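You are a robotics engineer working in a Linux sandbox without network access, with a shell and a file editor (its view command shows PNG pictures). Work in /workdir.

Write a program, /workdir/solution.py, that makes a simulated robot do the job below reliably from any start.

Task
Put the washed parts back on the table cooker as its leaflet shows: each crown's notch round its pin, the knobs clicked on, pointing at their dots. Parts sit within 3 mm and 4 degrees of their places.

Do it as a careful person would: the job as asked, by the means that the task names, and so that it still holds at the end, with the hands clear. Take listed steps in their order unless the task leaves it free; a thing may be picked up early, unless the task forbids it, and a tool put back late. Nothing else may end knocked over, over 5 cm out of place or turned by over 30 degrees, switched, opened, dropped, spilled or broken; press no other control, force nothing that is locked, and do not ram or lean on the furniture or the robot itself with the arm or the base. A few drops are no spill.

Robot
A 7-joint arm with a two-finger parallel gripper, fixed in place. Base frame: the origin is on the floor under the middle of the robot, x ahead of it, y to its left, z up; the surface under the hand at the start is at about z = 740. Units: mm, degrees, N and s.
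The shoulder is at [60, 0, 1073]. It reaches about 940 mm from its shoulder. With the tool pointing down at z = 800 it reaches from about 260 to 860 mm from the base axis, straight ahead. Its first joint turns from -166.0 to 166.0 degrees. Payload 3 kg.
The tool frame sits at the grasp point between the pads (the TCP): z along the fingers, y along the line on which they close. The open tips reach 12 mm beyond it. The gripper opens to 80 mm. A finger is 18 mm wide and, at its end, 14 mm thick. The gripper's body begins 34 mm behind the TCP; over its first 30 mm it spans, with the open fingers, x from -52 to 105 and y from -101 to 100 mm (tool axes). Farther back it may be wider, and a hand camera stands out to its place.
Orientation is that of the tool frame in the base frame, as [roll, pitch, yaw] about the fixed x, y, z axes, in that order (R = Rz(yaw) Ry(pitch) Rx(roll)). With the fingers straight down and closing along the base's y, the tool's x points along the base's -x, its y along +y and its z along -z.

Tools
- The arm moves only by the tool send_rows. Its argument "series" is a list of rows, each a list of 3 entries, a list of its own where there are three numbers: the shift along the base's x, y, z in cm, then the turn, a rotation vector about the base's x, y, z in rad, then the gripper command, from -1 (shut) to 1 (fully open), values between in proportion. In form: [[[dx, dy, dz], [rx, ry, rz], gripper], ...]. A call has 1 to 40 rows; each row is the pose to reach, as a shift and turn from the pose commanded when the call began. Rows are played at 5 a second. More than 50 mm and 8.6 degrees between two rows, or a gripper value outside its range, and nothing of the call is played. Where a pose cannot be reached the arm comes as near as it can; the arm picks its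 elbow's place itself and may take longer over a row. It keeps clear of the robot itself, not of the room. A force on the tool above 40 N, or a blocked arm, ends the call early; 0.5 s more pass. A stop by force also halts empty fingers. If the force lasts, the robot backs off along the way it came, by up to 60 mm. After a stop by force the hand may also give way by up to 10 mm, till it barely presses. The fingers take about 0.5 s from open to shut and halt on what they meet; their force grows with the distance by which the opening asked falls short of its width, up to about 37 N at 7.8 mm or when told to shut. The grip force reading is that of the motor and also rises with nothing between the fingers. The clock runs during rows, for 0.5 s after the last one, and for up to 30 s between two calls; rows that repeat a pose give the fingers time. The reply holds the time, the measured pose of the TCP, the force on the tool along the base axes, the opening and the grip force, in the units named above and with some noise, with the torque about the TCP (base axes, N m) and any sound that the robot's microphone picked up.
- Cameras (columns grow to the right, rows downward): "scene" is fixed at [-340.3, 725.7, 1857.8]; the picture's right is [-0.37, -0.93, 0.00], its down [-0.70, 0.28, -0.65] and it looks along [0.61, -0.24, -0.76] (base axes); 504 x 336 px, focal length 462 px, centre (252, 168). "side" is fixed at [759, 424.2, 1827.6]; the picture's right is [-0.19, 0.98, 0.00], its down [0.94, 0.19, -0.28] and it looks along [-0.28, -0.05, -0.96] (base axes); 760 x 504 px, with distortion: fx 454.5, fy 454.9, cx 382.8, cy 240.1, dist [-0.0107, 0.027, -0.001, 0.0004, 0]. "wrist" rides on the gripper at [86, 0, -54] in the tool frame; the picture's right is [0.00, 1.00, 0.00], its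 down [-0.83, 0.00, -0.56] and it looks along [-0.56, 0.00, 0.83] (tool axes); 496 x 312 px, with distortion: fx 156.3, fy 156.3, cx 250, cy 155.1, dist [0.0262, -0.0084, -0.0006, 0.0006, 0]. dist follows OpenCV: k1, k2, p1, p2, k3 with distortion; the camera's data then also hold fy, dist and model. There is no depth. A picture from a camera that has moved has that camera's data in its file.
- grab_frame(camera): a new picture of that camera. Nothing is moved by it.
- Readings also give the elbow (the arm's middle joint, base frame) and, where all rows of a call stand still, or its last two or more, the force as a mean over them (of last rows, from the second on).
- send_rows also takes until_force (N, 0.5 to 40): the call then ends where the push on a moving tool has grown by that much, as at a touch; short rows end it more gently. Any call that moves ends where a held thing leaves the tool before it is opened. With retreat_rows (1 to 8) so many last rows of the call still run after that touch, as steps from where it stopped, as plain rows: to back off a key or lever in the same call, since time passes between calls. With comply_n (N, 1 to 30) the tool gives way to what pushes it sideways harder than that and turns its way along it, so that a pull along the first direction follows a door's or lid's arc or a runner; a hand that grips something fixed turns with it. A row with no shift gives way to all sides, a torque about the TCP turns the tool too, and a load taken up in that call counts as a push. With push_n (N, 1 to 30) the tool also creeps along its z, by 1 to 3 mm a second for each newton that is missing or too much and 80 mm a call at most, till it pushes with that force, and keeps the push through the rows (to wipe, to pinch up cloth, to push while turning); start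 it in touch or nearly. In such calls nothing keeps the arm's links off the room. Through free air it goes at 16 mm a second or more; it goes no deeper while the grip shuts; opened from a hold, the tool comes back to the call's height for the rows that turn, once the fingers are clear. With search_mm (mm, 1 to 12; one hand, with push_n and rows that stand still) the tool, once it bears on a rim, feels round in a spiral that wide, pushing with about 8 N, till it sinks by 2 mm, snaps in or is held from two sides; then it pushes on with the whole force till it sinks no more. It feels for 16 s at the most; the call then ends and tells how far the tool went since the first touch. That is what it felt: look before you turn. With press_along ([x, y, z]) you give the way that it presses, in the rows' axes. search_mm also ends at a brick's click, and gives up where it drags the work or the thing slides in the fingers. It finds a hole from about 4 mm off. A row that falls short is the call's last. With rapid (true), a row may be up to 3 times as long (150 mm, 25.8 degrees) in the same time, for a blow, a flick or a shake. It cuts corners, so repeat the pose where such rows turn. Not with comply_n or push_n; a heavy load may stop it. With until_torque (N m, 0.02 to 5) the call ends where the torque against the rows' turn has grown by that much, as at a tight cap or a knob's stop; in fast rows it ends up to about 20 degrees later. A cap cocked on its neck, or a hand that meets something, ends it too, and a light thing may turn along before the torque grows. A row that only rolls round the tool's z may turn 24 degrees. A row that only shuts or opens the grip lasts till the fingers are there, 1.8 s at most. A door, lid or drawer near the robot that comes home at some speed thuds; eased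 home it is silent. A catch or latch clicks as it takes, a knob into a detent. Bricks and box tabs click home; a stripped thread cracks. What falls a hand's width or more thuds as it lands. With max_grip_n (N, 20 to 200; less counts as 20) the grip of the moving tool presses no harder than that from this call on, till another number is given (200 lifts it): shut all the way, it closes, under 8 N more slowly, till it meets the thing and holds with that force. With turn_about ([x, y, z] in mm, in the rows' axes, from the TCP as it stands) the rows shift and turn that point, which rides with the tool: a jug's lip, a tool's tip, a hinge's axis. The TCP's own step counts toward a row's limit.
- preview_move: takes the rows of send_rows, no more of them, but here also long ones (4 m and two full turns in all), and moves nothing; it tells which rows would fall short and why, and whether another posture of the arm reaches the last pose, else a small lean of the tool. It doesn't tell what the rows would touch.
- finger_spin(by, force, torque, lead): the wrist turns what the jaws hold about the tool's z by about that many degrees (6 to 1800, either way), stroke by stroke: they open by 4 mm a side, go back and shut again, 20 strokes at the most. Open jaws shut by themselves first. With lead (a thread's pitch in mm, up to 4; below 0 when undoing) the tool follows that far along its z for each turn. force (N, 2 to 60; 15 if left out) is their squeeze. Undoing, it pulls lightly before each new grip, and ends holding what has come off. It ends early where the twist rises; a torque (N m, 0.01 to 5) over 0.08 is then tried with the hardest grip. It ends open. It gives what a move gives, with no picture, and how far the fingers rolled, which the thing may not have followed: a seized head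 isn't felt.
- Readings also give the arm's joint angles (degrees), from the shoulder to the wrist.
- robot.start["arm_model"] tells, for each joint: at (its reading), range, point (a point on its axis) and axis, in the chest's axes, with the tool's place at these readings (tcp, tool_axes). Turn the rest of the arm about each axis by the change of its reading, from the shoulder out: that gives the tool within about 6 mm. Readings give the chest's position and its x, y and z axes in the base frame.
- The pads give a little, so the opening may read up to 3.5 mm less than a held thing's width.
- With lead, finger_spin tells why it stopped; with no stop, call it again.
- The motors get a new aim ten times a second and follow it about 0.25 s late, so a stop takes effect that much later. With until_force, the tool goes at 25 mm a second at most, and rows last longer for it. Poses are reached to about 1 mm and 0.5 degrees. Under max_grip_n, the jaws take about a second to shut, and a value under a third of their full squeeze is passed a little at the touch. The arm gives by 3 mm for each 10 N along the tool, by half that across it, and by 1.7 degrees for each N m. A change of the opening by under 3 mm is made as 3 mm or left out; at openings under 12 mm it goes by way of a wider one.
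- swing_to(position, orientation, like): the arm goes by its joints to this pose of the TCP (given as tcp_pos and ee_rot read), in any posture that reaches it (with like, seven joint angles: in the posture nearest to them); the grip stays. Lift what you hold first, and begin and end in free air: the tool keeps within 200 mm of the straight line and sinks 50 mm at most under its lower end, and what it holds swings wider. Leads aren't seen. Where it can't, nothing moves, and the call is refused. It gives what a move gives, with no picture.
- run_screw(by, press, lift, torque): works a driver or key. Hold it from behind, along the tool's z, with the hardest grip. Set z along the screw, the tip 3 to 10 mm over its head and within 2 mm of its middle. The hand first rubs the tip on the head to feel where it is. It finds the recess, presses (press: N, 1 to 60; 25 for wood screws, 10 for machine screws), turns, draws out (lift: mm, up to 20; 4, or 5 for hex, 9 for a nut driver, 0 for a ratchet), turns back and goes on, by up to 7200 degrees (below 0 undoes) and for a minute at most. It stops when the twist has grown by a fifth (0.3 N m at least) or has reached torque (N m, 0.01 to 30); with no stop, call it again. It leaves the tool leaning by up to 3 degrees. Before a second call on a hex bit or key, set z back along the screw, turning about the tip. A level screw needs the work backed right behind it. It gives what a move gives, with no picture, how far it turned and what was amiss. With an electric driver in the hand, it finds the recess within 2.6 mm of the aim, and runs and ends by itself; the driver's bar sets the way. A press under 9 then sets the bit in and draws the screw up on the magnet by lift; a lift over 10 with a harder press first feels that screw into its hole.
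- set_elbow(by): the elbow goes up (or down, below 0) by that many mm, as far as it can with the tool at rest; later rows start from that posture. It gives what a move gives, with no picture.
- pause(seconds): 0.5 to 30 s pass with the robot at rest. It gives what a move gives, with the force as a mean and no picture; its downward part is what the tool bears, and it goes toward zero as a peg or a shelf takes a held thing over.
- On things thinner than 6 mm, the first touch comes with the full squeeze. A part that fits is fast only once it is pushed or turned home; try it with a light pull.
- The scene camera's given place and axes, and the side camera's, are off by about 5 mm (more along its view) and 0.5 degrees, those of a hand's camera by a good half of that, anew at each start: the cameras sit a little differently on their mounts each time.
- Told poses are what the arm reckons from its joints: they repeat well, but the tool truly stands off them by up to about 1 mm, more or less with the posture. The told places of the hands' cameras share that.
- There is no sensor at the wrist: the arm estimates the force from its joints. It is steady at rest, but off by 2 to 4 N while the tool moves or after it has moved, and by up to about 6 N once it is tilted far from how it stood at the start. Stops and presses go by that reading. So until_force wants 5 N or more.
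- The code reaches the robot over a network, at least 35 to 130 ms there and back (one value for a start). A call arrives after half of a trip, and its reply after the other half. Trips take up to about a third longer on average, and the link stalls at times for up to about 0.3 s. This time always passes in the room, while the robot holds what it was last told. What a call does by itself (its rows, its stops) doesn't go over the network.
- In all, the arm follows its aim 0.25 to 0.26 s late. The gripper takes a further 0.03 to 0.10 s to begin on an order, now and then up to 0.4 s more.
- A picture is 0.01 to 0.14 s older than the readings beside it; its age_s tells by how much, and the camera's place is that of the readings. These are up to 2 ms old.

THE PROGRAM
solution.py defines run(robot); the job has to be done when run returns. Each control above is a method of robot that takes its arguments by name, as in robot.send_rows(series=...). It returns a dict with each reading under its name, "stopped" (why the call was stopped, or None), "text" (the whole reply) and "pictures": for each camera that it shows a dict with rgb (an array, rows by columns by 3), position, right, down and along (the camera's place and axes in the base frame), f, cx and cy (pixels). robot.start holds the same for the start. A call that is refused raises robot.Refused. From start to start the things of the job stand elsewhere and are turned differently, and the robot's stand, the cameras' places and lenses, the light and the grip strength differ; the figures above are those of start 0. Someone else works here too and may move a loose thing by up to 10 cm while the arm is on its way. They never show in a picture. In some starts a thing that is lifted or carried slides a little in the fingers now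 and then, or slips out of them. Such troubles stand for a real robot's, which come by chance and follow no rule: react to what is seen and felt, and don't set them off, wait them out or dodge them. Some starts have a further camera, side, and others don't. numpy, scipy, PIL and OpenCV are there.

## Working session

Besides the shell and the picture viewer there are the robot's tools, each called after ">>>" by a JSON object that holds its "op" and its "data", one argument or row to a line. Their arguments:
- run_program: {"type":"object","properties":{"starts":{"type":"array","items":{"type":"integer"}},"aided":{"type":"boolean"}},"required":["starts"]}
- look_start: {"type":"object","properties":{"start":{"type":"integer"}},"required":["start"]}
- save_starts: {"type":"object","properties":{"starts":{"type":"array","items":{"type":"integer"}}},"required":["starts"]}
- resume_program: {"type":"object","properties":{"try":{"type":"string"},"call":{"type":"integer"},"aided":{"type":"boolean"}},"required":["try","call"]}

Start 0 reads:
time_s: 0.0
tcp_pos: [479.5, 254.6, 1022.9]
ee_rot: [-179.9, -0.1, -179.9]
force: [0.0, 0.0, 0.0]
ft_torque: [0.0, 0.0, 0.0]
finger_gap: 79.9
grip_force: 0.1
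joint angles: [31.1, -6.3, 0.1, 133.5, -0.1, 53.0, 31.2]
elbow: [100.1, 25.0, 1396.0]
chest position: [-0.0, -0.0, 1073.0]
chest axes: [[1.0, 0.0, 0.0], [0.0, 1.0, 0.0], [0.0, 0.0, 1.0]]
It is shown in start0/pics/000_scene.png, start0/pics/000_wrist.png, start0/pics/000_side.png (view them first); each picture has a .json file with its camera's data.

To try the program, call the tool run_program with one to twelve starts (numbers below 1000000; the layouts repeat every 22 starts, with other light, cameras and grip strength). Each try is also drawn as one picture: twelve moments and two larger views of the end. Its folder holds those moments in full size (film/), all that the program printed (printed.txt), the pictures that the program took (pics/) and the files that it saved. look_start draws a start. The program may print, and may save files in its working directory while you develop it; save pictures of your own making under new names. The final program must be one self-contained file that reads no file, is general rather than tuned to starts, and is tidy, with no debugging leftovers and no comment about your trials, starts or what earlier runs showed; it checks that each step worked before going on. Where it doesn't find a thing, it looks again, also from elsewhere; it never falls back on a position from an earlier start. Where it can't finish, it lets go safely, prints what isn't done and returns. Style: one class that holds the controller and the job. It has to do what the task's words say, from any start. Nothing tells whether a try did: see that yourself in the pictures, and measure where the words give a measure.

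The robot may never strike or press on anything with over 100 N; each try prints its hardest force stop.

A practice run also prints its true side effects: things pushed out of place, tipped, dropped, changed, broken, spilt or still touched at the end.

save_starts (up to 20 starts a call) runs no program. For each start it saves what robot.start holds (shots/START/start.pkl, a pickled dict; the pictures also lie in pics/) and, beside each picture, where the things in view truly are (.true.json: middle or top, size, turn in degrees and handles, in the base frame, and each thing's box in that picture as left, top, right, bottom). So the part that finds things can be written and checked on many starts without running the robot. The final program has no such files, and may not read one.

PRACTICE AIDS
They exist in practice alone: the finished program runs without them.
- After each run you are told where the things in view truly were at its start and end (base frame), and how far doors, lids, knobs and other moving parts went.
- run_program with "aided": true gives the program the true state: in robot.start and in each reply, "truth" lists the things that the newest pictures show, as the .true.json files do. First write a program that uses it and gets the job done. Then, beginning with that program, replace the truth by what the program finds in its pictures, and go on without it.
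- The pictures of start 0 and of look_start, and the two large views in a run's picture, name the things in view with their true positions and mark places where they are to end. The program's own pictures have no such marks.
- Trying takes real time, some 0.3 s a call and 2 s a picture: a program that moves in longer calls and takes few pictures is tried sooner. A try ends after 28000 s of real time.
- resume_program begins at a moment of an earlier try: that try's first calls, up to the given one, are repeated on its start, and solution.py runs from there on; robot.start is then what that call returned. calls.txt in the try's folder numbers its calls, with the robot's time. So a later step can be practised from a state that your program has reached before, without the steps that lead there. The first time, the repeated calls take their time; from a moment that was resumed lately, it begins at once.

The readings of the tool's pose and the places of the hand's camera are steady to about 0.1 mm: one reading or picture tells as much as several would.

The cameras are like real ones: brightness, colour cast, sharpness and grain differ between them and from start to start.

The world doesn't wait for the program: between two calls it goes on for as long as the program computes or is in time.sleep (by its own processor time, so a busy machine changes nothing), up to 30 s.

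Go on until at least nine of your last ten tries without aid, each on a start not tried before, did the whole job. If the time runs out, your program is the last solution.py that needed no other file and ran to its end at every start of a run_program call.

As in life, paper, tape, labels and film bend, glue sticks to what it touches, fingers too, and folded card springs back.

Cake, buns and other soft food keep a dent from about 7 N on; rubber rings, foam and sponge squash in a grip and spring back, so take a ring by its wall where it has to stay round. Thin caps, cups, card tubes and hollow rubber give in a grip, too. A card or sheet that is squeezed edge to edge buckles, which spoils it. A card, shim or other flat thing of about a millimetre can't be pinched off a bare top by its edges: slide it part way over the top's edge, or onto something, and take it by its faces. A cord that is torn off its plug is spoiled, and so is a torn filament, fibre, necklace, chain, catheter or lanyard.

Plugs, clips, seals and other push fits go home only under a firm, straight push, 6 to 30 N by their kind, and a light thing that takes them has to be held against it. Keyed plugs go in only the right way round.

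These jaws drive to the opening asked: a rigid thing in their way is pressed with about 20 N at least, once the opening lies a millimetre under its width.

```bash
cd /workdir; ls -laR . | head -50; cat start0/pics/*.json; python3 -V; nproc; free -g
```

```text
.:
total 16
drwxr-xr-x  4 agent agent 4096 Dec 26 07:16 .
drwxr-xr-x 22 root  root  4096 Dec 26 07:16 ..
drwxr-xr-x  2 agent agent 4096 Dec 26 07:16 pics
drwxr-xr-x  3 agent agent 4096 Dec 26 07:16 start0

./pics:
total 8
drwxr-xr-x 2 agent agent 4096 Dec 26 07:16 .
drwxr-xr-x 4 agent agent 4096 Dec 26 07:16 ..

./start0:
total 12
drwxr-xr-x 3 agent agent 4096 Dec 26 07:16 .
drwxr-xr-x 4 agent agent 4096 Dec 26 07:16 ..
drwxr-xr-x 2 agent agent 4096 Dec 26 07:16 pics

./start0/pics:
total 1048
drwxr-xr-x 2 agent agent   4096 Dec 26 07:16 .
drwxr-xr-x 3 agent agent   4096 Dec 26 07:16 ..
-rw-r--r-- 1 agent agent    198 Jan  1  1970 000_scene.json
-rw-r--r-- 1 agent agent 293403 Jan  1  1970 000_scene.png
-rw-r--r-- 1 agent agent    272 Jan  1  1970 000_side.json
-rw-r--r-- 1 agent agent 520342 Jan  1  1970 000_side.png
-rw-r--r-- 1 agent agent    274 Jan  1  1970 000_wrist.json
-rw-r--r-- 1 agent agent 233090 Jan  1  1970 000_wrist.png
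{"position": [-340.3, 725.7, 1857.8], "right": [-0.3716, -0.9284, 0.0], "down": [-0.7041, 0.2819, -0.6518], "along": [0.6051, -0.2422, -0.7584], "f": 461.6, "cx": 252.0, "cy": 168.0, "age_s": 0.028}{"position": [759.0, 424.2, 1827.6], "right": [-0.1939, 0.981, 0.0], "down": [0.9413, 0.1861, -0.2817], "along": [-0.2764, -0.0546, -0.9595], "f": 454.5, "cx": 382.8, "cy": 240.1, "fy": 454.9, "dist": [-0.0107, 0.027, -0.001, 0.0004, 0], "model": "radial", "age_s": 0.052}{"position": [393.6, 253.6, 1077.4], "right": [-0.0016, 1.0, -0.0017], "down": [0.8272, 0.0024, 0.5619], "along": [0.5619, -0.0005, -0.8272], "f": 156.3, "cx": 250.0, "cy": 155.1, "fy": 156.3, "dist": [0.0262, -0.0084, -0.0006, 0.0006, 0], "model": "radial", "age_s": 0.027}Python 3.13.15
2
               total        used        free      shared  buff/cache   available
Mem:               3           0           3           0           0           3
Swap:              0           0           0
```

View /workdir/start0/pics/000_scene.png

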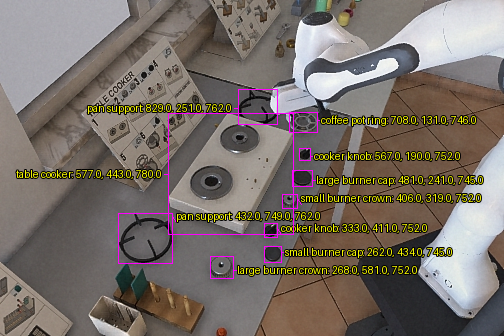

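View /workdir/start0/pics/000_wrist.png

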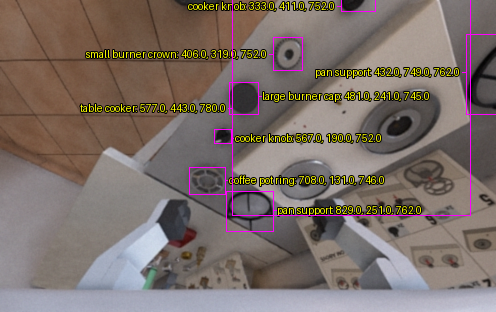

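View /workdir/start0/pics/000_side.png

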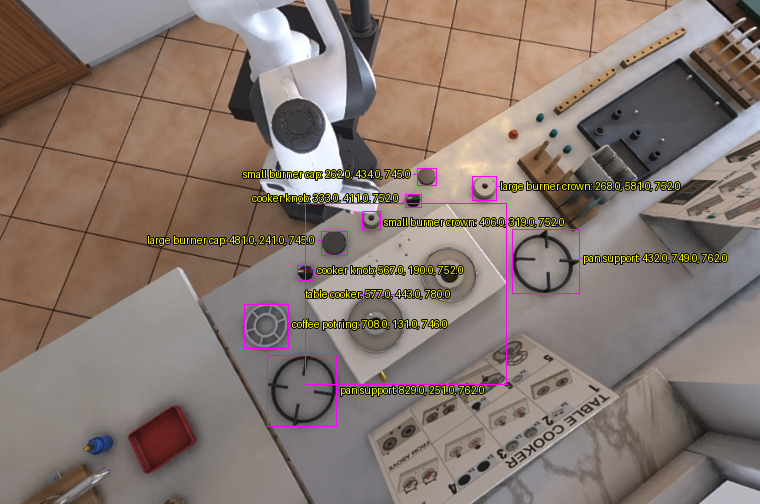

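>>> {"op": "save_starts", "data": {
  "starts": [0,1,2,3,4,5,6,7,8,9,10,11,12,13,14,15,16,17,18,19]
}}

```text
shots/0: start.pkl, pics/000_scene.true.json, pics/000_wrist.true.json, pics/000_side.true.json
shots/1: start.pkl, pics/000_scene.true.json, pics/000_wrist.true.json, pics/000_side.true.json
shots/2: start.pkl, pics/000_scene.true.json, pics/000_wrist.true.json, pics/000_side.true.json
shots/3: start.pkl, pics/000_scene.true.json, pics/000_wrist.true.json, pics/000_side.true.json
shots/4: start.pkl, pics/000_scene.true.json, pics/000_wrist.true.json, pics/000_side.true.json
shots/5: start.pkl, pics/000_scene.true.json, pics/000_wrist.true.json, pics/000_side.true.json
shots/6: start.pkl, pics/000_scene.true.json, pics/000_wrist.true.json, pics/000_side.true.json
shots/7: start.pkl, pics/000_scene.true.json, pics/000_wrist.true.json, pics/000_side.true.json
shots/8: start.pkl, pics/000_scene.true.json, pics/000_wrist.true.json, pics/000_side.true.json
shots/9: start.pkl, pics/000_scene.true.json, pics/000_wrist.true.json, pics/000_side.true.json
shots/10: start.pkl, pics/000_scene.true.json, pics/000_wrist.true.json, pics/000_side.true.json
shots/11: start.pkl, pics/000_scene.true.json, pics/000_wrist.true.json, pics/000_side.true.json
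shots/12: start.pkl, pics/000_scene.true.json, pics/000_wrist.true.json, pics/000_side.true.json
shots/13: start.pkl, pics/000_scene.true.json, pics/000_wrist.true.json, pics/000_side.true.json
shots/14: start.pkl, pics/000_scene.true.json, pics/000_wrist.true.json, pics/000_side.true.json
shots/15: start.pkl, pics/000_scene.true.json, pics/000_wrist.true.json, pics/000_side.true.json
shots/16: start.pkl, pics/000_scene.true.json, pics/000_wrist.true.json, pics/000_side.true.json
shots/17: start.pkl, pics/000_scene.true.json, pics/000_wrist.true.json, pics/000_side.true.json
shots/18: start.pkl, pics/000_scene.true.json, pics/000_wrist.true.json, pics/000_side.true.json
shots/19: start.pkl, pics/000_scene.true.json, pics/000_wrist.true.json, pics/000_side.true.json
```

>>> {"op": "save_starts", "data": {
  "starts": [20,21]
}}

```text
shots/20: start.pkl, pics/000_scene.true.json, pics/000_wrist.true.json, pics/000_side.true.json
shots/21: start.pkl, pics/000_scene.true.json, pics/000_wrist.true.json, pics/000_side.true.json
```

```bash
cd /workdir; ls -la shots/0 shots/0/pics pics; python3 -c "
import json
for c in ['side','scene','wrist']:
    d=json.load(open(f'shots/0/pics/000_{c}.true.json'))
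    print(c)
    if isinstance(d,list):
        for x in d: print(x)
    else: print(json.dumps(d))
import pickle
s=pickle.load(open('shots/0/start.pkl','rb'))
for k,v in s.items():
    if k!='pictures': print(k,v)
print({k:{a:(b if a!='rgb' else b.shape) for a,b in v.items()} for k,v in s['pictures'].items()})
"; pip list 2>/dev/null
```

```text
pics:
total 8
drwxr-xr-x 2 agent agent 4096 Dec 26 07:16 .
drwxr-xr-x 5 agent agent 4096 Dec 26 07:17 ..

shots/0:
total 2088
drwxr-xr-x  3 agent agent    4096 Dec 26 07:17 .
drwxr-xr-x 24 agent agent    4096 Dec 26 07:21 ..
drwxr-xr-x  2 agent agent    4096 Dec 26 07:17 pics
-rw-r--r--  1 agent agent 2124655 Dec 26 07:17 start.pkl

shots/0/pics:
total 1036
drwxr-xr-x 2 agent agent   4096 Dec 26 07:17 .
drwxr-xr-x 3 agent agent   4096 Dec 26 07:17 ..
-rw-r--r-- 1 agent agent    198 Jan  1  1970 000_scene.json
-rw-r--r-- 1 agent agent 285506 Jan  1  1970 000_scene.png
-rw-r--r-- 1 agent agent   1765 Jan  1  1970 000_scene.true.json
-rw-r--r-- 1 agent agent    272 Jan  1  1970 000_side.json
-rw-r--r-- 1 agent agent 516010 Jan  1  1970 000_side.png
-rw-r--r-- 1 agent agent   1766 Jan  1  1970 000_side.true.json
-rw-r--r-- 1 agent agent    274 Jan  1  1970 000_wrist.json
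-rw-r--r-- 1 agent agent 223983 Jan  1  1970 000_wrist.png
-rw-r--r-- 1 agent agent   1702 Jan  1  1970 000_wrist.true.json
side
{"time_s": 0.0, "things": [{"name": "large burner crown", "centre": [268.0, 581.0, 752.0], "size": [60.0, 58.0, 25.0], "yaw": -44.0, "tilt": 0, "foot_top_z": [740.0, 765.0], "box": [472, 176, 496, 200]}, {"name": "large burner cap", "centre": [481.0, 241.0, 745.0], "size": [60.0, 60.0, 10.0], "yaw": -13.0, "tilt": 0, "foot_top_z": [740.0, 750.0], "box": [321, 231, 347, 255]}, {"name": "pan support", "centre": [432.0, 749.0, 762.0], "size": [141.0, 141.0, 44.0], "yaw": -126.0, "tilt": 0, "foot_top_z": [740.0, 784.0], "box": [512, 229, 579, 293]}, {"name": "small burner crown", "centre": [406.0, 319.0, 752.0], "size": [44.0, 44.0, 25.0], "yaw": -169.0, "tilt": 0, "foot_top_z": [740.0, 765.0], "box": [362, 211, 380, 229]}, {"name": "small burner cap", "centre": [262.0, 434.0, 745.0], "size": [46.0, 46.0, 10.0], "yaw": 140.0, "tilt": 0, "foot_top_z": [740.0, 750.0], "box": [417, 168, 436, 185]}, {"name": "pan support", "centre": [829.0, 251.0, 762.0], "size": [141.0, 141.0, 44.0], "yaw": 138.0, "tilt": 0, "foot_top_z": [740.0, 784.0], "box": [267, 355, 336, 426]}, {"name": "coffee pot ring", "centre": [708.0, 131.0, 746.0], "size": [98.0, 98.0, 12.0], "yaw": 119.0, "tilt": 0, "foot_top_z": [740.0, 752.0], "box": [244, 304, 288, 348]}, {"name": "cooker knob", "centre": [333.0, 411.0, 752.0], "size": [35.0, 35.0, 24.0], "yaw": -162.0, "tilt": 0, "foot_top_z": [740.0, 764.0], "box": [405, 194, 421, 207]}, {"name": "cooker knob", "centre": [567.0, 190.0, 752.0], "size": [35.0, 35.0, 24.0], "yaw": -164.0, "tilt": 0, "foot_top_z": [740.0, 764.0], "box": [297, 265, 313, 280]}, {"name": "table cooker", "centre": [577.0, 443.0, 780.0], "size": [400.0, 264.0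, 80.0], "yaw": -45.0, "tilt": 0, "foot_top_z": [740.0, 820.0], "box": [305, 203, 506, 384]}]}
scene
{"time_s": 0.0, "things": [{"name": "large burner crown", "centre": [268.0, 581.0, 752.0], "size": [60.0, 58.0, 25.0], "yaw": -44.0, "tilt": 0, "foot_top_z": [740.0, 765.0], "box": [210, 256, 233, 278]}, {"name": "large burner cap", "centre": [481.0, 241.0, 745.0], "size": [60.0, 60.0, 10.0], "yaw": -13.0, "tilt": 0, "foot_top_z": [740.0, 750.0], "box": [292, 170, 312, 186]}, {"name": "pan support", "centre": [432.0, 749.0, 762.0], "size": [141.0, 141.0, 44.0], "yaw": -126.0, "tilt": 0, "foot_top_z": [740.0, 784.0], "box": [118, 213, 172, 263]}, {"name": "small burner crown", "centre": [406.0, 319.0, 752.0], "size": [44.0, 44.0, 25.0], "yaw": -169.0, "tilt": 0, "foot_top_z": [740.0, 765.0], "box": [282, 194, 297, 208]}, {"name": "small burner cap", "centre": [262.0, 434.0, 745.0], "size": [46.0, 46.0, 10.0], "yaw": 140.0, "tilt": 0, "foot_top_z": [740.0, 750.0], "box": [264, 246, 281, 262]}, {"name": "pan support", "centre": [829.0, 251.0, 762.0], "size": [141.0, 141.0, 44.0], "yaw": 138.0, "tilt": 0, "foot_top_z": [740.0, 784.0], "box": [238, 89, 277, 124]}, {"name": "coffee pot ring", "centre": [708.0, 131.0, 746.0], "size": [98.0, 98.0, 12.0], "yaw": 119.0, "tilt": 0, "foot_top_z": [740.0, 752.0], "box": [289, 112, 317, 132]}, {"name": "cooker knob", "centre": [333.0, 411.0, 752.0], "size": [35.0, 35.0, 24.0], "yaw": -162.0, "tilt": 0, "foot_top_z": [740.0, 764.0], "box": [264, 223, 277, 237]}, {"name": "cooker knob", "centre": [567.0, 190.0, 752.0], "size": [35.0, 35.0, 24.0], "yaw": -164.0, "tilt": 0, "foot_top_z": [740.0, 764.0], "box": [299, 148, 310, 160]}, {"name": "table cooker", "centre": [577.0, 443.0, 780.0], "size": [400.0, 264.0, 80.0], "yaw": -45.0, "tilt":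 0, "foot_top_z": [740.0, 820.0], "box": [168, 113, 293, 234]}]}
wrist
{"time_s": 0.0, "things": [{"name": "large burner crown", "centre": [268.0, 581.0, 752.0], "size": [60.0, 58.0, 25.0], "yaw": -44.0, "tilt": 0, "foot_top_z": [740.0, 765.0]}, {"name": "large burner cap", "centre": [481.0, 241.0, 745.0], "size": [60.0, 60.0, 10.0], "yaw": -13.0, "tilt": 0, "foot_top_z": [740.0, 750.0], "box": [229, 82, 258, 114]}, {"name": "pan support", "centre": [432.0, 749.0, 762.0], "size": [141.0, 141.0, 44.0], "yaw": -126.0, "tilt": 0, "foot_top_z": [740.0, 784.0], "box": [466, 34, 511, 114]}, {"name": "small burner crown", "centre": [406.0, 319.0, 752.0], "size": [44.0, 44.0, 25.0], "yaw": -169.0, "tilt": 0, "foot_top_z": [740.0, 765.0], "box": [273, 37, 302, 70]}, {"name": "small burner cap", "centre": [262.0, 434.0, 745.0], "size": [46.0, 46.0, 10.0], "yaw": 140.0, "tilt": 0, "foot_top_z": [740.0, 750.0]}, {"name": "pan support", "centre": [829.0, 251.0, 762.0], "size": [141.0, 141.0, 44.0], "yaw": 138.0, "tilt": 0, "foot_top_z": [740.0, 784.0], "box": [226, 191, 273, 231]}, {"name": "coffee pot ring", "centre": [708.0, 131.0, 746.0], "size": [98.0, 98.0, 12.0], "yaw": 119.0, "tilt": 0, "foot_top_z": [740.0, 752.0], "box": [189, 167, 225, 194]}, {"name": "cooker knob", "centre": [333.0, 411.0, 752.0], "size": [35.0, 35.0, 24.0], "yaw": -162.0, "tilt": 0, "foot_top_z": [740.0, 764.0], "box": [341, -11, 375, 11]}, {"name": "cooker knob", "centre": [567.0, 190.0, 752.0], "size": [35.0, 35.0, 24.0], "yaw": -164.0, "tilt": 0, "foot_top_z": [740.0, 764.0], "box": [214, 129, 231, 143]}, {"name": "table cooker", "centre": [577.0, 443.0, 780.0], "size": [400.0, 264.0, 80.0], "yaw": -45.0, "tilt": 0, "foot_top_z": [740.0, 820.0], "box": [232, -3, 470, 215]}]}
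stopped None
text time_s: 0.0
tcp_pos: [479.5, 254.6, 1022.9]
ee_rot: [-179.9, -0.1, -179.9]
force: [0.0, 0.0, 0.0]
ft_torque: [0.0, 0.0, 0.0]
finger_gap: 79.9
grip_force: 0.1
joint angles: [31.1, -6.3, 0.1, 133.5, -0.1, 53.0, 31.2]
elbow: [100.1, 25.0, 1396.0]
chest position: [-0.0, -0.0, 1073.0]
chest axes: [[1.0, 0.0, 0.0], [0.0, 1.0, 0.0], [0.0, 0.0, 1.0]]
time_s 0.0
tcp_pos [479.5, 254.6, 1022.9]
ee_rot [-179.9, -0.1, -179.9]
force [0.0, 0.0, 0.0]
ft_torque [0.0, 0.0, 0.0]
finger_gap 79.9
grip_force 0.1
joint angles [31.1, -6.3, 0.1, 133.5, -0.1, 53.0, 31.2]
elbow [100.1, 25.0, 1396.0]
chest position [-0.0, -0.0, 1073.0]
chest axes [[1.0, 0.0, 0.0], [0.0, 1.0, 0.0], [0.0, 0.0, 1.0]]
arm_model {'at': [31.12, -6.33, 0.14, 133.46, -0.08, 52.98, 31.23], 'range': [[-164.0, 164.0], [-99.0, 99.0], [-164.0, 164.0], [6.0, 174.0], [-164.0, 164.0], [-33.0, 179.0], [-209.0, 119.0]], 'point': [[60.0, 0.0, 0.0], [60.0, 0.0, 0.0], [30.2, -18.0, 314.1], [100.3, 24.6, 323.2], [404.6, 209.2, 157.1], [404.6, 209.2, 157.1], [479.6, 254.7, 49.9]], 'axis': [[0.0, 0.0, 1.0], [-0.5169, 0.8561, 0.0], [-0.0943, -0.057, 0.9939], [-0.519, 0.8548, -0.0003], [0.6815, 0.4136, -0.6037], [-0.5197, 0.8544, -0.0014], [-0.001, -0.0022, -1.0]], 'slides': [False, False, False, False, False, False, False], 'tcp': [479.5, 254.5, -50.1], 'tool_axes': [[-1.0, -0.0013, 0.001], [-0.0013, 1.0, -0.0022], [-0.001, -0.0022, -1.0]]}
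{'scene': {'position': array([-340.3,  725.7, 1857.8]), 'right': array([-0.3716, -0.9284,  0.    ]), 'down': array([-0.7041,  0.2819, -0.6518]), 'along': array([ 0.6051, -0.2422, -0.7584]), 'f': 461.6, 'cx': 252.0, 'cy': 168.0, 'age_s': 0.028, 'rgb': (336, 504, 3)}, 'wrist': {'position': array([ 393.6,  253.6, 1077.4]), 'right': array([-0.0016,  1.    , -0.0017]), 'down': array([0.8272, 0.0024, 0.5619]), 'along': array([ 5.619e-01, -5.000e-04, -8.272e-01]), 'f': 156.3, 'cx': 250.0, 'cy': 155.1, 'fy': 156.3, 'dist': array([ 0.0262, -0.0084, -0.0006,  0.0006,  0.    ]), 'model': 'radial', 'age_s': 0.027, 'rgb': (312, 496, 3)}, 'side': {'position': array([ 759. ,  424.2, 1827.6]), 'right': array([-0.1939,  0.981 ,  0.    ]), 'down': array([ 0.9413,  0.1861, -0.2817]), 'along': array([-0.2764, -0.0546, -0.9595]), 'f': 454.5, 'cx': 382.8, 'cy': 240.1, 'fy': 454.9, 'dist': array([-0.0107,  0.027 , -0.001 ,  0.0004,  0.    ]), 'model': 'radial', 'age_s': 0.052, 'rgb': (504, 760, 3)}}
```

```bash
cd /workdir; mkdir -p v; python3 -c "
import json,cv2,numpy as np,pickle
for s in range(22):
    d=json.load(open(f'shots/{s}/pics/000_side.true.json'))
    st=pickle.load(open(f'shots/{s}/start.pkl','rb'))
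    print('---',s,st['tcp_pos'],st['ee_rot'],list(st['pictures']), [ (v['rgb'].shape[:2],v['f']) for v in st['pictures'].values()])
    for t in d['things']:
        print('   ',t['name'],t['centre'],t['size'],t['yaw'],t['tilt'], 'r=%.0f'%np.hypot(t['centre'][0]-60,t['centre'][1]))
im=cv2.imread('shots/0/pics/000_side.png')
cv2.imwrite('v/a.png',cv2.resize(im[150:504,220:640],None,fx=3,fy=3,interpolation=cv2.INTER_CUBIC))
im=cv2.imread('shots/0/pics/000_scene.png')
cv2.imwrite('v/b.png',cv2.resize(im[30:300,60:340],None,fx=4,fy=4,interpolation=cv2.INTER_CUBIC))
"
```

```text
--- 0 [479.5, 254.6, 1022.9] [-179.9, -0.1, -179.9] ['scene', 'wrist', 'side'] [((336, 504), 461.6), ((312, 496), 156.3), ((504, 760), 454.5)]
    large burner crown [268.0, 581.0, 752.0] [60.0, 58.0, 25.0] -44.0 0 r=617
    large burner cap [481.0, 241.0, 745.0] [60.0, 60.0, 10.0] -13.0 0 r=485
    pan support [432.0, 749.0, 762.0] [141.0, 141.0, 44.0] -126.0 0 r=836
    small burner crown [406.0, 319.0, 752.0] [44.0, 44.0, 25.0] -169.0 0 r=471
    small burner cap [262.0, 434.0, 745.0] [46.0, 46.0, 10.0] 140.0 0 r=479
    pan support [829.0, 251.0, 762.0] [141.0, 141.0, 44.0] 138.0 0 r=809
    coffee pot ring [708.0, 131.0, 746.0] [98.0, 98.0, 12.0] 119.0 0 r=661
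    cooker knob [333.0, 411.0, 752.0] [35.0, 35.0, 24.0] -162.0 0 r=493
    cooker knob [567.0, 190.0, 752.0] [35.0, 35.0, 24.0] -164.0 0 r=541
    table cooker [577.0, 443.0, 780.0] [400.0, 264.0, 80.0] -45.0 0 r=681
--- 1 [412.0, 316.5, 1102.7] [-180.0, 0.0, 180.0] ['scene', 'wrist', 'side'] [((336, 504), 332.9), ((312, 496), 156.3), ((504, 760), 453.4)]
    large burner crown [342.0, 477.0, 752.0] [60.0, 58.0, 25.0] -31.0 0 r=554
    large burner cap [586.0, 238.0, 745.0] [60.0, 60.0, 10.0] 55.0 0 r=577
    pan support [470.0, 648.0, 762.0] [141.0, 141.0, 44.0] 168.0 0 r=767
    small burner crown [505.0, 283.0, 752.0] [44.0, 44.0, 25.0] 179.0 0 r=527
    small burner cap [391.0, 399.0, 745.0] [46.0, 46.0, 10.0] -114.0 0 r=518
    pan support [912.0, 229.0, 762.0] [141.0, 141.0, 44.0] -46.0 0 r=882
    coffee pot ring [794.0, 68.0, 746.0] [98.0, 98.0, 12.0] -74.0 0 r=737
    cooker knob [454.0, 357.0, 752.0] [35.0, 35.0, 24.0] 56.0 0 r=532
    cooker knob [655.0, 145.0, 752.0] [35.0, 35.0, 24.0] -171.0 0 r=612
    table cooker [683.0, 407.0, 780.0] [400.0, 264.0, 80.0] -45.0 0 r=744
--- 2 [377.1, 118.6, 1059.4] [-180.0, 0.0, 180.0] ['scene', 'wrist', 'side'] [((336, 504), 461.6), ((312, 496), 156.3), ((504, 760), 459.5)]
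    large burner crown [183.0, 592.0, 752.0] [60.0, 58.0, 25.0] 59.0 0 r=605
    large burner cap [503.0, 307.0, 745.0] [60.0, 60.0, 10.0] -107.0 0 r=539
    pan support [283.0, 683.0, 762.0] [141.0, 141.0, 44.0] -46.0 0 r=718
    small burner crown [433.0, 372.0, 752.0] [44.0, 44.0, 25.0] -92.0 0 r=527
    small burner cap [271.0, 498.0, 745.0] [46.0, 46.0, 10.0] -120.0 0 r=541
    pan support [882.0, 339.0, 762.0] [141.0, 141.0, 44.0] -72.0 0 r=889
    coffee pot ring [718.0, 218.0, 746.0] [98.0, 98.0, 12.0] 91.0 0 r=693
    cooker knob [403.0, 453.0, 752.0] [35.0, 35.0, 24.0] 41.0 0 r=568
    cooker knob [569.0, 194.0, 752.0] [35.0, 35.0, 24.0] -46.0 0 r=545
--- 3 [353.7, 369.7, 1072.0] [-180.0, 0.0, 180.0] ['scene', 'wrist', 'side'] [((336, 504), 461.6), ((312, 496), 156.3), ((504, 760), 493.0)]
    large burner crown [162.0, 565.0, 752.0] [60.0, 58.0, 25.0] -43.0 0 r=574
    large burner cap [452.0, 195.0, 745.0] [60.0, 60.0, 10.0] 119.0 0 r=438
    pan support [366.0, 688.0, 762.0] [141.0, 141.0, 44.0] 161.0 0 r=753
    small burner crown [376.0, 259.0, 752.0] [44.0, 44.0, 25.0] 37.0 0 r=409
    small burner cap [260.0, 353.0, 745.0] [46.0, 46.0, 10.0] -19.0 0 r=406
    pan support [819.0, 199.0, 762.0] [141.0, 141.0, 44.0] -71.0 0 r=785
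    coffee pot ring [644.0, 36.0, 746.0] [98.0, 98.0, 12.0] -41.0 0 r=585
    cooker knob [369.0, 344.0, 752.0] [35.0, 35.0, 24.0] 127.0 0 r=462
    cooker knob [561.0, 141.0, 752.0] [35.0, 35.0, 24.0] 136.0 0 r=520
    table cooker [542.0, 407.0, 780.0] [400.0, 264.0, 80.0] -45.0 0 r=631
--- 4 [474.2, 101.5, 1038.3] [-179.9, -0.1, 179.8] ['scene', 'wrist', 'side'] [((336, 504), 461.6), ((312, 496), 156.3), ((504, 760), 454.0)]
    large burner crown [201.0, 555.0, 752.0] [60.0, 58.0, 25.0] 174.0 0 r=573
    large burner cap [491.0, 154.0, 745.0] [60.0, 60.0, 10.0] -110.0 0 r=458
    pan support [391.0, 667.0, 762.0] [141.0, 141.0, 44.0] 47.0 0 r=745
    small burner crown [377.0, 280.0, 752.0] [44.0, 44.0, 25.0] -43.0 0 r=423
    small burner cap [318.0, 546.0, 745.0] [46.0, 46.0, 10.0] 62.0 0 r=604
    pan support [776.0, 210.0, 762.0] [141.0, 141.0, 44.0] -25.0 0 r=746
    coffee pot ring [676.0, -3.0, 746.0] [98.0, 98.0, 12.0] -34.0 0 r=616
    cooker knob [336.0, 330.0, 752.0] [35.0, 35.0, 24.0] -59.0 0 r=430
    cooker knob [545.0, 88.0, 752.0] [35.0, 35.0, 24.0] -145.0 0 r=493
    table cooker [542.0, 407.0, 780.0] [400.0, 264.0, 80.0] -45.0 0 r=631
--- 5 [379.7, -35.9, 1091.0] [-180.0, 0.0, -180.0] ['scene', 'wrist', 'side'] [((336, 504), 355.4), ((312, 496), 156.3), ((504, 760), 501.8)]
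    large burner crown [570.0, 204.0, 752.0] [60.0, 58.0, 25.0] -163.0 0 r=549
    large burner cap [570.0, -227.0, 745.0] [60.0, 60.0, 10.0] -75.0 0 r=558
    pan support [791.0, 183.0, 762.0] [141.0, 141.0, 44.0] 21.0 0 r=754
    small burner crown [576.0, -127.0, 752.0] [44.0, 44.0, 25.0] -125.0 0 r=531
    small burner cap [560.0, 33.0, 745.0] [46.0, 46.0, 10.0] 10.0 0 r=501
    pan support [741.0, -449.0, 762.0] [141.0, 141.0, 44.0] -171.0 0 r=816
    coffee pot ring [575.0, -425.0, 746.0] [98.0, 98.0, 12.0] 12.0 0 r=668
    cooker knob [575.0, -55.0, 752.0] [35.0, 35.0, 24.0] -112.0 0 r=518
    cooker knob [543.0, -308.0, 752.0] [35.0, 35.0, 24.0] -43.0 0 r=573
--- 6 [485.0, -15.8, 1038.8] [-180.0, 0.0, -180.0] ['scene', 'wrist', 'side'] [((336, 504), 372.6), ((312, 496), 156.3), ((504, 760), 537.2)]
    large burner crown [214.0, 544.0, 752.0] [60.0, 58.0, 25.0] 50.0 0 r=565
    large burner cap [477.0, 250.0, 745.0] [60.0, 60.0, 10.0] -10.0 0 r=486
    pan support [388.0, 710.0, 762.0] [141.0, 141.0, 44.0] -102.0 0 r=782
    small burner crown [357.0, 393.0, 752.0] [44.0, 44.0, 25.0] -68.0 0 r=493
    small burner cap [241.0, 456.0, 745.0] [46.0, 46.0, 10.0] 102.0 0 r=491
    pan support [824.0, 225.0, 762.0] [141.0, 141.0, 44.0] -85.0 0 r=796
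    coffee pot ring [690.0, 94.0, 746.0] [98.0, 98.0, 12.0] -159.0 0 r=637
    cooker knob [308.0, 517.0, 752.0] [35.0, 35.0, 24.0] -155.0 0 r=573
    cooker knob [577.0, 128.0, 752.0] [35.0, 35.0, 24.0] -67.0 0 r=533
--- 7 [456.4, -133.1, 1078.9] [-180.0, 0.1, -180.0] ['scene', 'wrist', 'side'] [((336, 504), 405.7), ((312, 496), 156.3), ((504, 760), 497.2)]
    large burner crown [304.0, 369.0, 752.0] [60.0, 58.0, 25.0] 64.0 0 r=442
    large burner cap [542.0, 109.0, 745.0] [60.0, 60.0, 10.0] 90.0 0 r=494
    pan support [462.0, 563.0, 762.0] [141.0, 141.0, 44.0] 25.0 0 r=692
    small burner crown [471.0, 177.0, 752.0] [44.0, 44.0, 25.0] -97.0 0 r=447
    small burner cap [372.0, 283.0, 745.0] [46.0, 46.0, 10.0] -46.0 0 r=421
    pan support [910.0, 125.0, 762.0] [141.0, 141.0, 44.0] -29.0 0 r=859
    coffee pot ring [739.0, 11.0, 746.0] [98.0, 98.0, 12.0] 132.0 0 r=679
    cooker knob [431.0, 257.0, 752.0] [35.0, 35.0, 24.0] -138.0 0 r=451
    cooker knob [617.0, 25.0, 752.0] [35.0, 35.0, 24.0] -157.0 0 r=558
--- 8 [407.8, 314.3, 1025.6] [180.0, 0.0, -180.0] ['scene', 'wrist', 'side'] [((336, 504), 421.3), ((312, 496), 156.3), ((504, 760), 563.0)]
    large burner crown [284.0, 612.0, 752.0] [60.0, 58.0, 25.0] 20.0 0 r=652
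    large burner cap [549.0, 260.0, 745.0] [60.0, 60.0, 10.0] 146.0 0 r=554
    pan support [416.0, 717.0, 762.0] [141.0, 141.0, 44.0] -138.0 0 r=801
    small burner crown [457.0, 319.0, 752.0] [44.0, 44.0, 25.0] -148.0 0 r=509
    small burner cap [306.0, 423.0, 745.0] [46.0, 46.0, 10.0] -81.0 0 r=489
    pan support [872.0, 295.0, 762.0] [141.0, 141.0, 44.0] -9.0 0 r=864
    coffee pot ring [723.0, 183.0, 746.0] [98.0, 98.0, 12.0] -48.0 0 r=688
    cooker knob [377.0, 464.0, 752.0] [35.0, 35.0, 24.0] 157.0 0 r=562
    cooker knob [598.0, 144.0, 752.0] [35.0, 35.0, 24.0] -5.0 0 r=557
    table cooker [612.0, 478.0, 780.0] [400.0, 264.0, 80.0] -45.0 0 r=730
--- 9 [184.2, 497.4, 1033.4] [180.0, 0.0, -180.0] ['scene', 'wrist', 'side'] [((336, 504), 461.6), ((312, 496), 156.3), ((504, 760), 565.0)]
    large burner crown [347.0, 523.0, 752.0] [60.0, 58.0, 25.0] 154.0 0 r=597
    large burner cap [521.0, 199.0, 745.0] [60.0, 60.0, 10.0] -66.0 0 r=502
    pan support [427.0, 652.0, 762.0] [141.0, 141.0, 44.0] -37.0 0 r=748
    small burner crown [482.0, 273.0, 752.0] [44.0, 44.0, 25.0] 39.0 0 r=503
    small burner cap [302.0, 386.0, 745.0] [46.0, 46.0, 10.0] 84.0 0 r=456
    pan support [825.0, 194.0, 762.0] [141.0, 141.0, 44.0] 53.0 0 r=789
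    coffee pot ring [709.0, 81.0, 746.0] [98.0, 98.0, 12.0] -21.0 0 r=654
    cooker knob [413.0, 352.0, 752.0] [35.0, 35.0, 24.0] 37.0 0 r=499
    cooker knob [574.0, 142.0, 752.0] [35.0, 35.0, 24.0] -35.0 0 r=533
    glass peg [203.0, 663.0, 801.0] [12.0, 12.0, 115.0] 135.0 0 r=678
    drain stopper [136.0, 602.0, 752.0] [26.0, 26.0, 24.0] 135.0 0 r=607
    glass peg [235.0, 694.0, 801.0] [12.0, 12.0, 115.0] 135.0 0 r=716
    glass peg [267.0, 726.0, 801.0] [12.0, 12.0, 115.0] 135.0 0 r=755
    peg tip [72.0, 666.0, 750.0] [18.0, 18.0, 21.0] 135.0 0 r=666
    peg tip [112.0, 706.0, 750.0] [18.0, 18.0, 21.0] 135.0 0 r=708
    divider [298.0, 757.0, 800.0] [48.0, 3.0, 112.0] -45.0 1 r=794
--- 10 [194.2, 458.9, 1086.8] [-180.0, 0.0, -179.9] ['scene', 'wrist', 'side'] [((336, 504), 432.4), ((312, 496), 156.3), ((504, 760), 463.7)]
    large burner crown [232.0, 526.0, 752.0] [60.0, 58.0, 25.0] -69.0 0 r=553
    large burner cap [535.0, 198.0, 745.0] [60.0, 60.0, 10.0] 101.0 0 r=515
    pan support [457.0, 693.0, 762.0] [141.0, 141.0, 44.0] 146.0 0 r=799
    small burner crown [481.0, 279.0, 752.0] [44.0, 44.0, 25.0] -120.0 0 r=505
    small burner cap [302.0, 422.0, 745.0] [46.0, 46.0, 10.0] -59.0 0 r=486
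    pan support [865.0, 247.0, 762.0] [141.0, 141.0, 44.0] 134.0 0 r=842
    coffee pot ring [710.0, 101.0, 746.0] [98.0, 98.0, 12.0] -143.0 0 r=658
    cooker knob [404.0, 318.0, 752.0] [35.0, 35.0, 24.0] -37.0 0 r=468
    cooker knob [615.0, 155.0, 752.0] [35.0, 35.0, 24.0] 8.0 0 r=576
    glass peg [203.0, 663.0, 801.0] [12.0, 12.0, 115.0] 135.0 0 r=678
    drain stopper [136.0, 602.0, 752.0] [26.0, 26.0, 24.0] 135.0 0 r=607
    glass peg [235.0, 694.0, 801.0] [12.0, 12.0, 115.0] 135.0 0 r=716
    glass peg [267.0, 726.0, 801.0] [12.0, 12.0, 115.0] 135.0 0 r=755
    peg tip [72.0, 666.0, 750.0] [18.0, 18.0, 21.0] 135.0 0 r=666
    peg tip [112.0, 706.0, 750.0] [18.0, 18.0, 21.0] 135.0 0 r=708
    divider [298.0, 757.0, 800.0] [48.0, 3.0, 112.0] -45.0 1 r=794
--- 11 [378.9, 374.9, 1078.9] [180.0, 0.0, 179.9] ['scene', 'wrist', 'side'] [((336, 504), 379.9), ((312, 496), 156.3), ((504, 760), 665.7)]
    large burner crown [244.0, 429.0, 752.0] [60.0, 58.0, 25.0] 30.0 0 r=467
    large burner cap [433.0, 249.0, 745.0] [60.0, 60.0, 10.0] 135.0 0 r=448
    pan support [304.0, 617.0, 762.0] [141.0, 141.0, 44.0] -38.0 0 r=663
    small burner crown [371.0, 305.0, 752.0] [44.0, 44.0, 25.0] 133.0 0 r=436
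    small burner cap [161.0, 553.0, 745.0] [46.0, 46.0, 10.0] -119.0 0 r=562
    pan support [800.0, 211.0, 762.0] [141.0, 141.0, 44.0] 136.0 0 r=769
    coffee pot ring [682.0, 77.0, 746.0] [98.0, 98.0, 12.0] 52.0 0 r=627
    cooker knob [300.0, 330.0, 752.0] [35.0, 35.0, 24.0] -73.0 0 r=408
    cooker knob [534.0, 114.0, 752.0] [35.0, 35.0, 24.0] 26.0 0 r=488
    table cooker [542.0, 407.0, 780.0] [400.0, 264.0, 80.0] -45.0 0 r=631
--- 12 [340.8, 345.1, 1065.9] [179.9, -0.1, 180.0] ['scene', 'wrist', 'side'] [((336, 504), 316.6), ((312, 496), 156.3), ((504, 760), 688.3)]
    large burner crown [254.0, 640.0, 752.0] [60.0, 58.0, 25.0] 48.0 0 r=669
    large burner cap [525.0, 236.0, 745.0] [60.0, 60.0, 10.0] -49.0 0 r=521
    pan support [400.0, 704.0, 762.0] [141.0, 141.0, 44.0] 20.0 0 r=782
    small burner crown [444.0, 307.0, 752.0] [44.0, 44.0, 25.0] -56.0 0 r=492
    small burner cap [280.0, 449.0, 745.0] [46.0, 46.0, 10.0] 172.0 0 r=500
    pan support [788.0, 224.0, 762.0] [141.0, 141.0, 44.0] -52.0 0 r=762
    coffee pot ring [703.0, 91.0, 746.0] [98.0, 98.0, 12.0] 126.0 0 r=649
    cooker knob [313.0, 518.0, 752.0] [35.0, 35.0, 24.0] -70.0 0 r=576
    cooker knob [648.0, 167.0, 752.0] [35.0, 35.0, 24.0] -47.0 0 r=611
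    table cooker [577.0, 443.0, 780.0] [400.0, 264.0, 80.0] -45.0 0 r=681
--- 13 [93.6, 386.7, 1116.3] [-180.0, 0.0, -179.9] ['scene', 'wrist', 'side'] [((336, 504), 380.0), ((312, 496), 156.3), ((504, 760), 449.8)]
    large burner crown [203.0, 553.0, 752.0] [60.0, 58.0, 25.0] 24.0 0 r=571
    large burner cap [349.0, 151.0, 745.0] [60.0, 60.0, 10.0] 145.0 0 r=326
    pan support [327.0, 728.0, 762.0] [141.0, 141.0, 44.0] -142.0 0 r=775
    small burner crown [283.0, 258.0, 752.0] [44.0, 44.0, 25.0] -74.0 0 r=341
    small burner cap [146.0, 360.0, 745.0] [46.0, 46.0, 10.0] -84.0 0 r=370
    pan support [706.0, 221.0, 762.0] [141.0, 141.0, 44.0] 47.0 0 r=683
    coffee pot ring [538.0, 24.0, 746.0] [98.0, 98.0, 12.0] 10.0 0 r=479
    cooker knob [225.0, 322.0, 752.0] [35.0, 35.0, 24.0] -73.0 0 r=362
    cooker knob [455.0, 108.0, 752.0] [35.0, 35.0, 24.0] -76.0 0 r=409
    glass peg [26.0, 627.0, 801.0] [12.0, 12.0, 115.0] 135.0 0 r=628
    glass peg [58.0, 659.0, 801.0] [12.0, 12.0, 115.0] 135.0 0 r=659
    drain stopper [-41.0, 567.0, 752.0] [26.0, 26.0, 24.0] 135.0 0 r=576
    glass peg [90.0, 691.0, 801.0] [12.0, 12.0, 115.0] 135.0 0 r=692
--- 14 [377.2, 363.2, 1097.9] [180.0, 0.0, -180.0] ['scene', 'wrist', 'side'] [((336, 504), 391.5), ((312, 496), 156.3), ((504, 760), 569.2)]
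    large burner crown [140.0, 545.0, 752.0] [60.0, 58.0, 25.0] -152.0 0 r=551
    large burner cap [448.0, 264.0, 745.0] [60.0, 60.0, 10.0] 136.0 0 r=469
    pan support [395.0, 771.0, 762.0] [141.0, 141.0, 44.0] 42.0 0 r=841
    small burner crown [418.0, 342.0, 752.0] [44.0, 44.0, 25.0] -40.0 0 r=495
    small burner cap [280.0, 453.0, 745.0] [46.0, 46.0, 10.0] -20.0 0 r=504
    pan support [800.0, 302.0, 762.0] [141.0, 141.0, 44.0] -31.0 0 r=799
    coffee pot ring [662.0, 172.0, 746.0] [98.0, 98.0, 12.0] -21.0 0 r=626
    cooker knob [365.0, 381.0, 752.0] [35.0, 35.0, 24.0] 18.0 0 r=488
    cooker knob [545.0, 206.0, 752.0] [35.0, 35.0, 24.0] -45.0 0 r=527
    table cooker [542.0, 478.0, 780.0] [400.0, 264.0, 80.0] -45.0 0 r=679
--- 15 [105.8, 370.0, 1048.3] [179.9, 0.1, -180.0] ['scene', 'wrist', 'side'] [((336, 504), 411.4), ((312, 496), 156.3), ((504, 760), 474.7)]
    large burner crown [147.0, 517.0, 752.0] [60.0, 58.0, 25.0] 122.0 0 r=524
    large burner cap [452.0, 153.0, 745.0] [60.0, 60.0, 10.0] -171.0 0 r=421
    pan support [408.0, 728.0, 762.0] [141.0, 141.0, 44.0] 52.0 0 r=807
    small burner crown [358.0, 233.0, 752.0] [44.0, 44.0, 25.0] -76.0 0 r=378
    small burner cap [198.0, 404.0, 745.0] [46.0, 46.0, 10.0] 129.0 0 r=427
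    pan support [758.0, 195.0, 762.0] [141.0, 141.0, 44.0] -42.0 0 r=725
    coffee pot ring [618.0, 79.0, 746.0] [98.0, 98.0, 12.0] -43.0 0 r=564
    cooker knob [243.0, 447.0, 752.0] [35.0, 35.0, 24.0] 59.0 0 r=483
    cooker knob [521.0, 36.0, 752.0] [35.0, 35.0, 24.0] -42.0 0 r=462
    glass peg [97.0, 627.0, 801.0] [12.0, 12.0, 115.0] 135.0 0 r=628
    drain stopper [30.0, 567.0, 752.0] [26.0, 26.0, 24.0] 135.0 0 r=568
    glass peg [129.0, 659.0, 801.0] [12.0, 12.0, 115.0] 135.0 0 r=663
    glass peg [161.0, 691.0, 801.0] [12.0, 12.0, 115.0] 135.0 0 r=698
    peg tip [-34.0, 631.0, 750.0] [18.0, 18.0, 21.0] 135.0 0 r=638
    peg tip [6.0, 670.0, 750.0] [18.0, 18.0, 21.0] 135.0 0 r=672
    peg block [161.0, 691.0, 753.0] [70.0, 225.0, 26.0] -45.0 0 r=698
--- 16 [461.5, 282.8, 1046.9] [-180.0, 0.0, -180.0] ['scene', 'wrist', 'side'] [((336, 504), 451.7), ((312, 496), 156.3), ((504, 760), 519.2)]
    large burner crown [254.0, 611.0, 752.0] [60.0, 58.0, 25.0] -29.0 0 r=641
    large burner cap [495.0, 312.0, 745.0] [60.0, 60.0, 10.0] -72.0 0 r=535
    pan support [360.0, 754.0, 762.0] [141.0, 141.0, 44.0] -58.0 0 r=811
    small burner crown [384.0, 434.0, 752.0] [44.0, 44.0, 25.0] 102.0 0 r=542
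    small burner cap [263.0, 467.0, 745.0] [46.0, 46.0, 10.0] 95.0 0 r=509
    pan support [852.0, 338.0, 762.0] [141.0, 141.0, 44.0] 173.0 0 r=861
    coffee pot ring [692.0, 181.0, 746.0] [98.0, 98.0, 12.0] 20.0 0 r=657
    cooker knob [327.0, 513.0, 752.0] [35.0, 35.0, 24.0] 66.0 0 r=578
    cooker knob [581.0, 252.0, 752.0] [35.0, 35.0, 24.0] -99.0 0 r=579
    table cooker [577.0, 513.0, 780.0] [400.0, 264.0, 80.0] -45.0 0 r=728
--- 17 [467.8, 128.7, 1046.2] [180.0, 0.0, 180.0] ['scene', 'wrist', 'side'] [((336, 504), 354.1), ((312, 496), 156.3), ((504, 760), 494.1)]
    large burner crown [267.0, 609.0, 752.0] [60.0, 58.0, 25.0] -102.0 0 r=643
    large burner cap [561.0, 161.0, 745.0] [60.0, 60.0, 10.0] -111.0 0 r=526
    pan support [408.0, 737.0, 762.0] [141.0, 141.0, 44.0] -146.0 0 r=815
    small burner crown [474.0, 282.0, 752.0] [44.0, 44.0, 25.0] -126.0 0 r=501
    small burner cap [276.0, 462.0, 745.0] [46.0, 46.0, 10.0] -140.0 0 r=510
    pan support [863.0, 274.0, 762.0] [141.0, 141.0, 44.0] 126.0 0 r=848
    coffee pot ring [695.0, 65.0, 746.0] [98.0, 98.0, 12.0] 47.0 0 r=638
    cooker knob [400.0, 322.0, 752.0] [35.0, 35.0, 24.0] -156.0 0 r=468
    cooker knob [740.0, 216.0, 752.0] [35.0, 35.0, 24.0] -156.0 0 r=713
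    table cooker [577.0, 443.0, 780.0] [400.0, 264.0, 80.0] -45.0 0 r=681
--- 18 [335.9, 350.1, 1109.1] [180.0, 0.0, 180.0] ['scene', 'wrist', 'side'] [((336, 504), 362.2), ((312, 496), 156.3), ((504, 760), 688.3)]
    large burner crown [317.0, 382.0, 752.0] [60.0, 58.0, 25.0] 121.0 0 r=460
    large burner cap [822.0, 53.0, 745.0] [60.0, 60.0, 10.0] 97.0 0 r=764
    pan support [434.0, 529.0, 762.0] [141.0, 141.0, 44.0] -166.0 0 r=648
    small burner crown [479.0, 183.0, 752.0] [44.0, 44.0, 25.0] 67.0 0 r=457
    small burner cap [356.0, 283.0, 745.0] [46.0, 46.0, 10.0] 151.0 0 r=410
    pan support [929.0, 136.0, 762.0] [141.0, 141.0, 44.0] 135.0 0 r=880
    coffee pot ring [730.0, -44.0, 746.0] [98.0, 98.0, 12.0] 139.0 0 r=671
    cooker knob [438.0, 260.0, 752.0] [35.0, 35.0, 24.0] -137.0 0 r=459
    cooker knob [588.0, 63.0, 752.0] [35.0, 35.0, 24.0] -13.0 0 r=532
    glass peg [238.0, 556.0, 801.0] [12.0, 12.0, 115.0] 135.0 0 r=584
    glass peg [270.0, 588.0, 801.0] [12.0, 12.0, 115.0] 135.0 0 r=624
    glass peg [302.0, 620.0, 801.0] [12.0, 12.0, 115.0] 135.0 0 r=666
    drain stopper [171.0, 496.0, 752.0] [26.0, 26.0, 24.0] 135.0 0 r=508
    divider [333.0, 651.0, 800.0] [48.0, 3.0, 112.0] -45.0 1 r=706
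    peg block [302.0, 620.0, 753.0] [70.0, 225.0, 26.0] -45.0 0 r=666
--- 19 [444.0, -24.4, 1062.8] [-180.0, 0.0, -179.9] ['scene', 'wrist', 'side'] [((336, 504), 405.8), ((312, 496), 156.3), ((504, 760), 484.1)]
    large burner crown [628.0, 317.0, 752.0] [60.0, 58.0, 25.0] 135.0 0 r=650
    large burner cap [563.0, -102.0, 745.0] [60.0, 60.0, 10.0] 71.0 0 r=513
    pan support [793.0, 248.0, 762.0] [141.0, 141.0, 44.0] -3.0 0 r=774
    small burner crown [600.0, 77.0, 752.0] [44.0, 44.0, 25.0] 90.0 0 r=545
    small burner cap [573.0, 164.0, 745.0] [46.0, 46.0, 10.0] 99.0 0 r=539
    pan support [838.0, -356.0, 762.0] [141.0, 141.0, 44.0] -96.0 0 r=856
    coffee pot ring [588.0, -347.0, 746.0] [98.0, 98.0, 12.0] -124.0 0 r=632
    cooker knob [595.0, -12.0, 752.0] [35.0, 35.0, 24.0] -5.0 0 r=535
    cooker knob [554.0, -197.0, 752.0] [35.0, 35.0, 24.0] -74.0 0 r=532
    table cooker [771.0, -45.0, 780.0] [400.0, 264.0, 80.0] -90.0 0 r=712
--- 20 [465.2, 241.7, 1023.6] [-180.0, 0.0, 180.0] ['scene', 'wrist', 'side'] [((336, 504), 387.5), ((312, 496), 156.3), ((504, 760), 688.3)]
    large burner crown [209.0, 565.0, 752.0] [60.0, 58.0, 25.0] 103.0 0 r=584
    large burner cap [500.0, 170.0, 745.0] [60.0, 60.0, 10.0] -119.0 0 r=472
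    pan support [291.0, 678.0, 762.0] [141.0, 141.0, 44.0] -137.0 0 r=716
    small burner crown [374.0, 296.0, 752.0] [44.0, 44.0, 25.0] 177.0 0 r=432
    small burner cap [193.0, 433.0, 745.0] [46.0, 46.0, 10.0] 144.0 0 r=453
    pan support [858.0, 348.0, 762.0] [141.0, 141.0, 44.0] 52.0 0 r=871
    coffee pot ring [721.0, 236.0, 746.0] [98.0, 98.0, 12.0] -169.0 0 r=702
    cooker knob [243.0, 373.0, 752.0] [35.0, 35.0, 24.0] 96.0 0 r=415
    cooker knob [613.0, 117.0, 752.0] [35.0, 35.0, 24.0] 114.0 0 r=565
    table cooker [506.0, 443.0, 780.0] [400.0, 264.0, 80.0] -45.0 0 r=629
--- 21 [167.8, 400.2, 1025.2] [-179.9, 0.0, -180.0] ['scene', 'wrist', 'side'] [((336, 504), 431.4), ((312, 496), 156.3), ((504, 760), 542.1)]
    large burner crown [191.0, 497.0, 752.0] [60.0, 58.0, 25.0] -24.0 0 r=514
    large burner cap [332.0, 156.0, 745.0] [60.0, 60.0, 10.0] 138.0 0 r=314
    pan support [355.0, 728.0, 762.0] [141.0, 141.0, 44.0] 132.0 0 r=785
    small burner crown [293.0, 242.0, 752.0] [44.0, 44.0, 25.0] -17.0 0 r=336
    small burner cap [90.0, 397.0, 745.0] [46.0, 46.0, 10.0] 138.0 0 r=398
    pan support [790.0, 266.0, 762.0] [141.0, 141.0, 44.0] 62.0 0 r=777
    coffee pot ring [565.0, 86.0, 746.0] [98.0, 98.0, 12.0] 81.0 0 r=512
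    cooker knob [210.0, 318.0, 752.0] [35.0, 35.0, 24.0] 170.0 0 r=352
    cooker knob [428.0, 70.0, 752.0] [35.0, 35.0, 24.0] 139.0 0 r=375
    glass peg [26.0, 627.0, 801.0] [12.0, 12.0, 115.0] 135.0 0 r=628
    glass peg [58.0, 659.0, 801.0] [12.0, 12.0, 115.0] 135.0 0 r=659
    table cooker [436.0, 372.0, 780.0] [400.0, 264.0, 80.0] -45.0 0 r=529
    glass peg [90.0, 691.0, 801.0] [12.0, 12.0, 115.0] 135.0 0 r=692
    drain stopper [-41.0, 567.0, 752.0] [26.0, 26.0, 24.0] 135.0 0 r=576
    divider [121.0, 722.0, 800.0] [48.0, 3.0, 112.0] -45.0 1 r=725
    peg block [90.0, 691.0, 753.0] [70.0, 225.0, 26.0] -45.0 0 r=692
```

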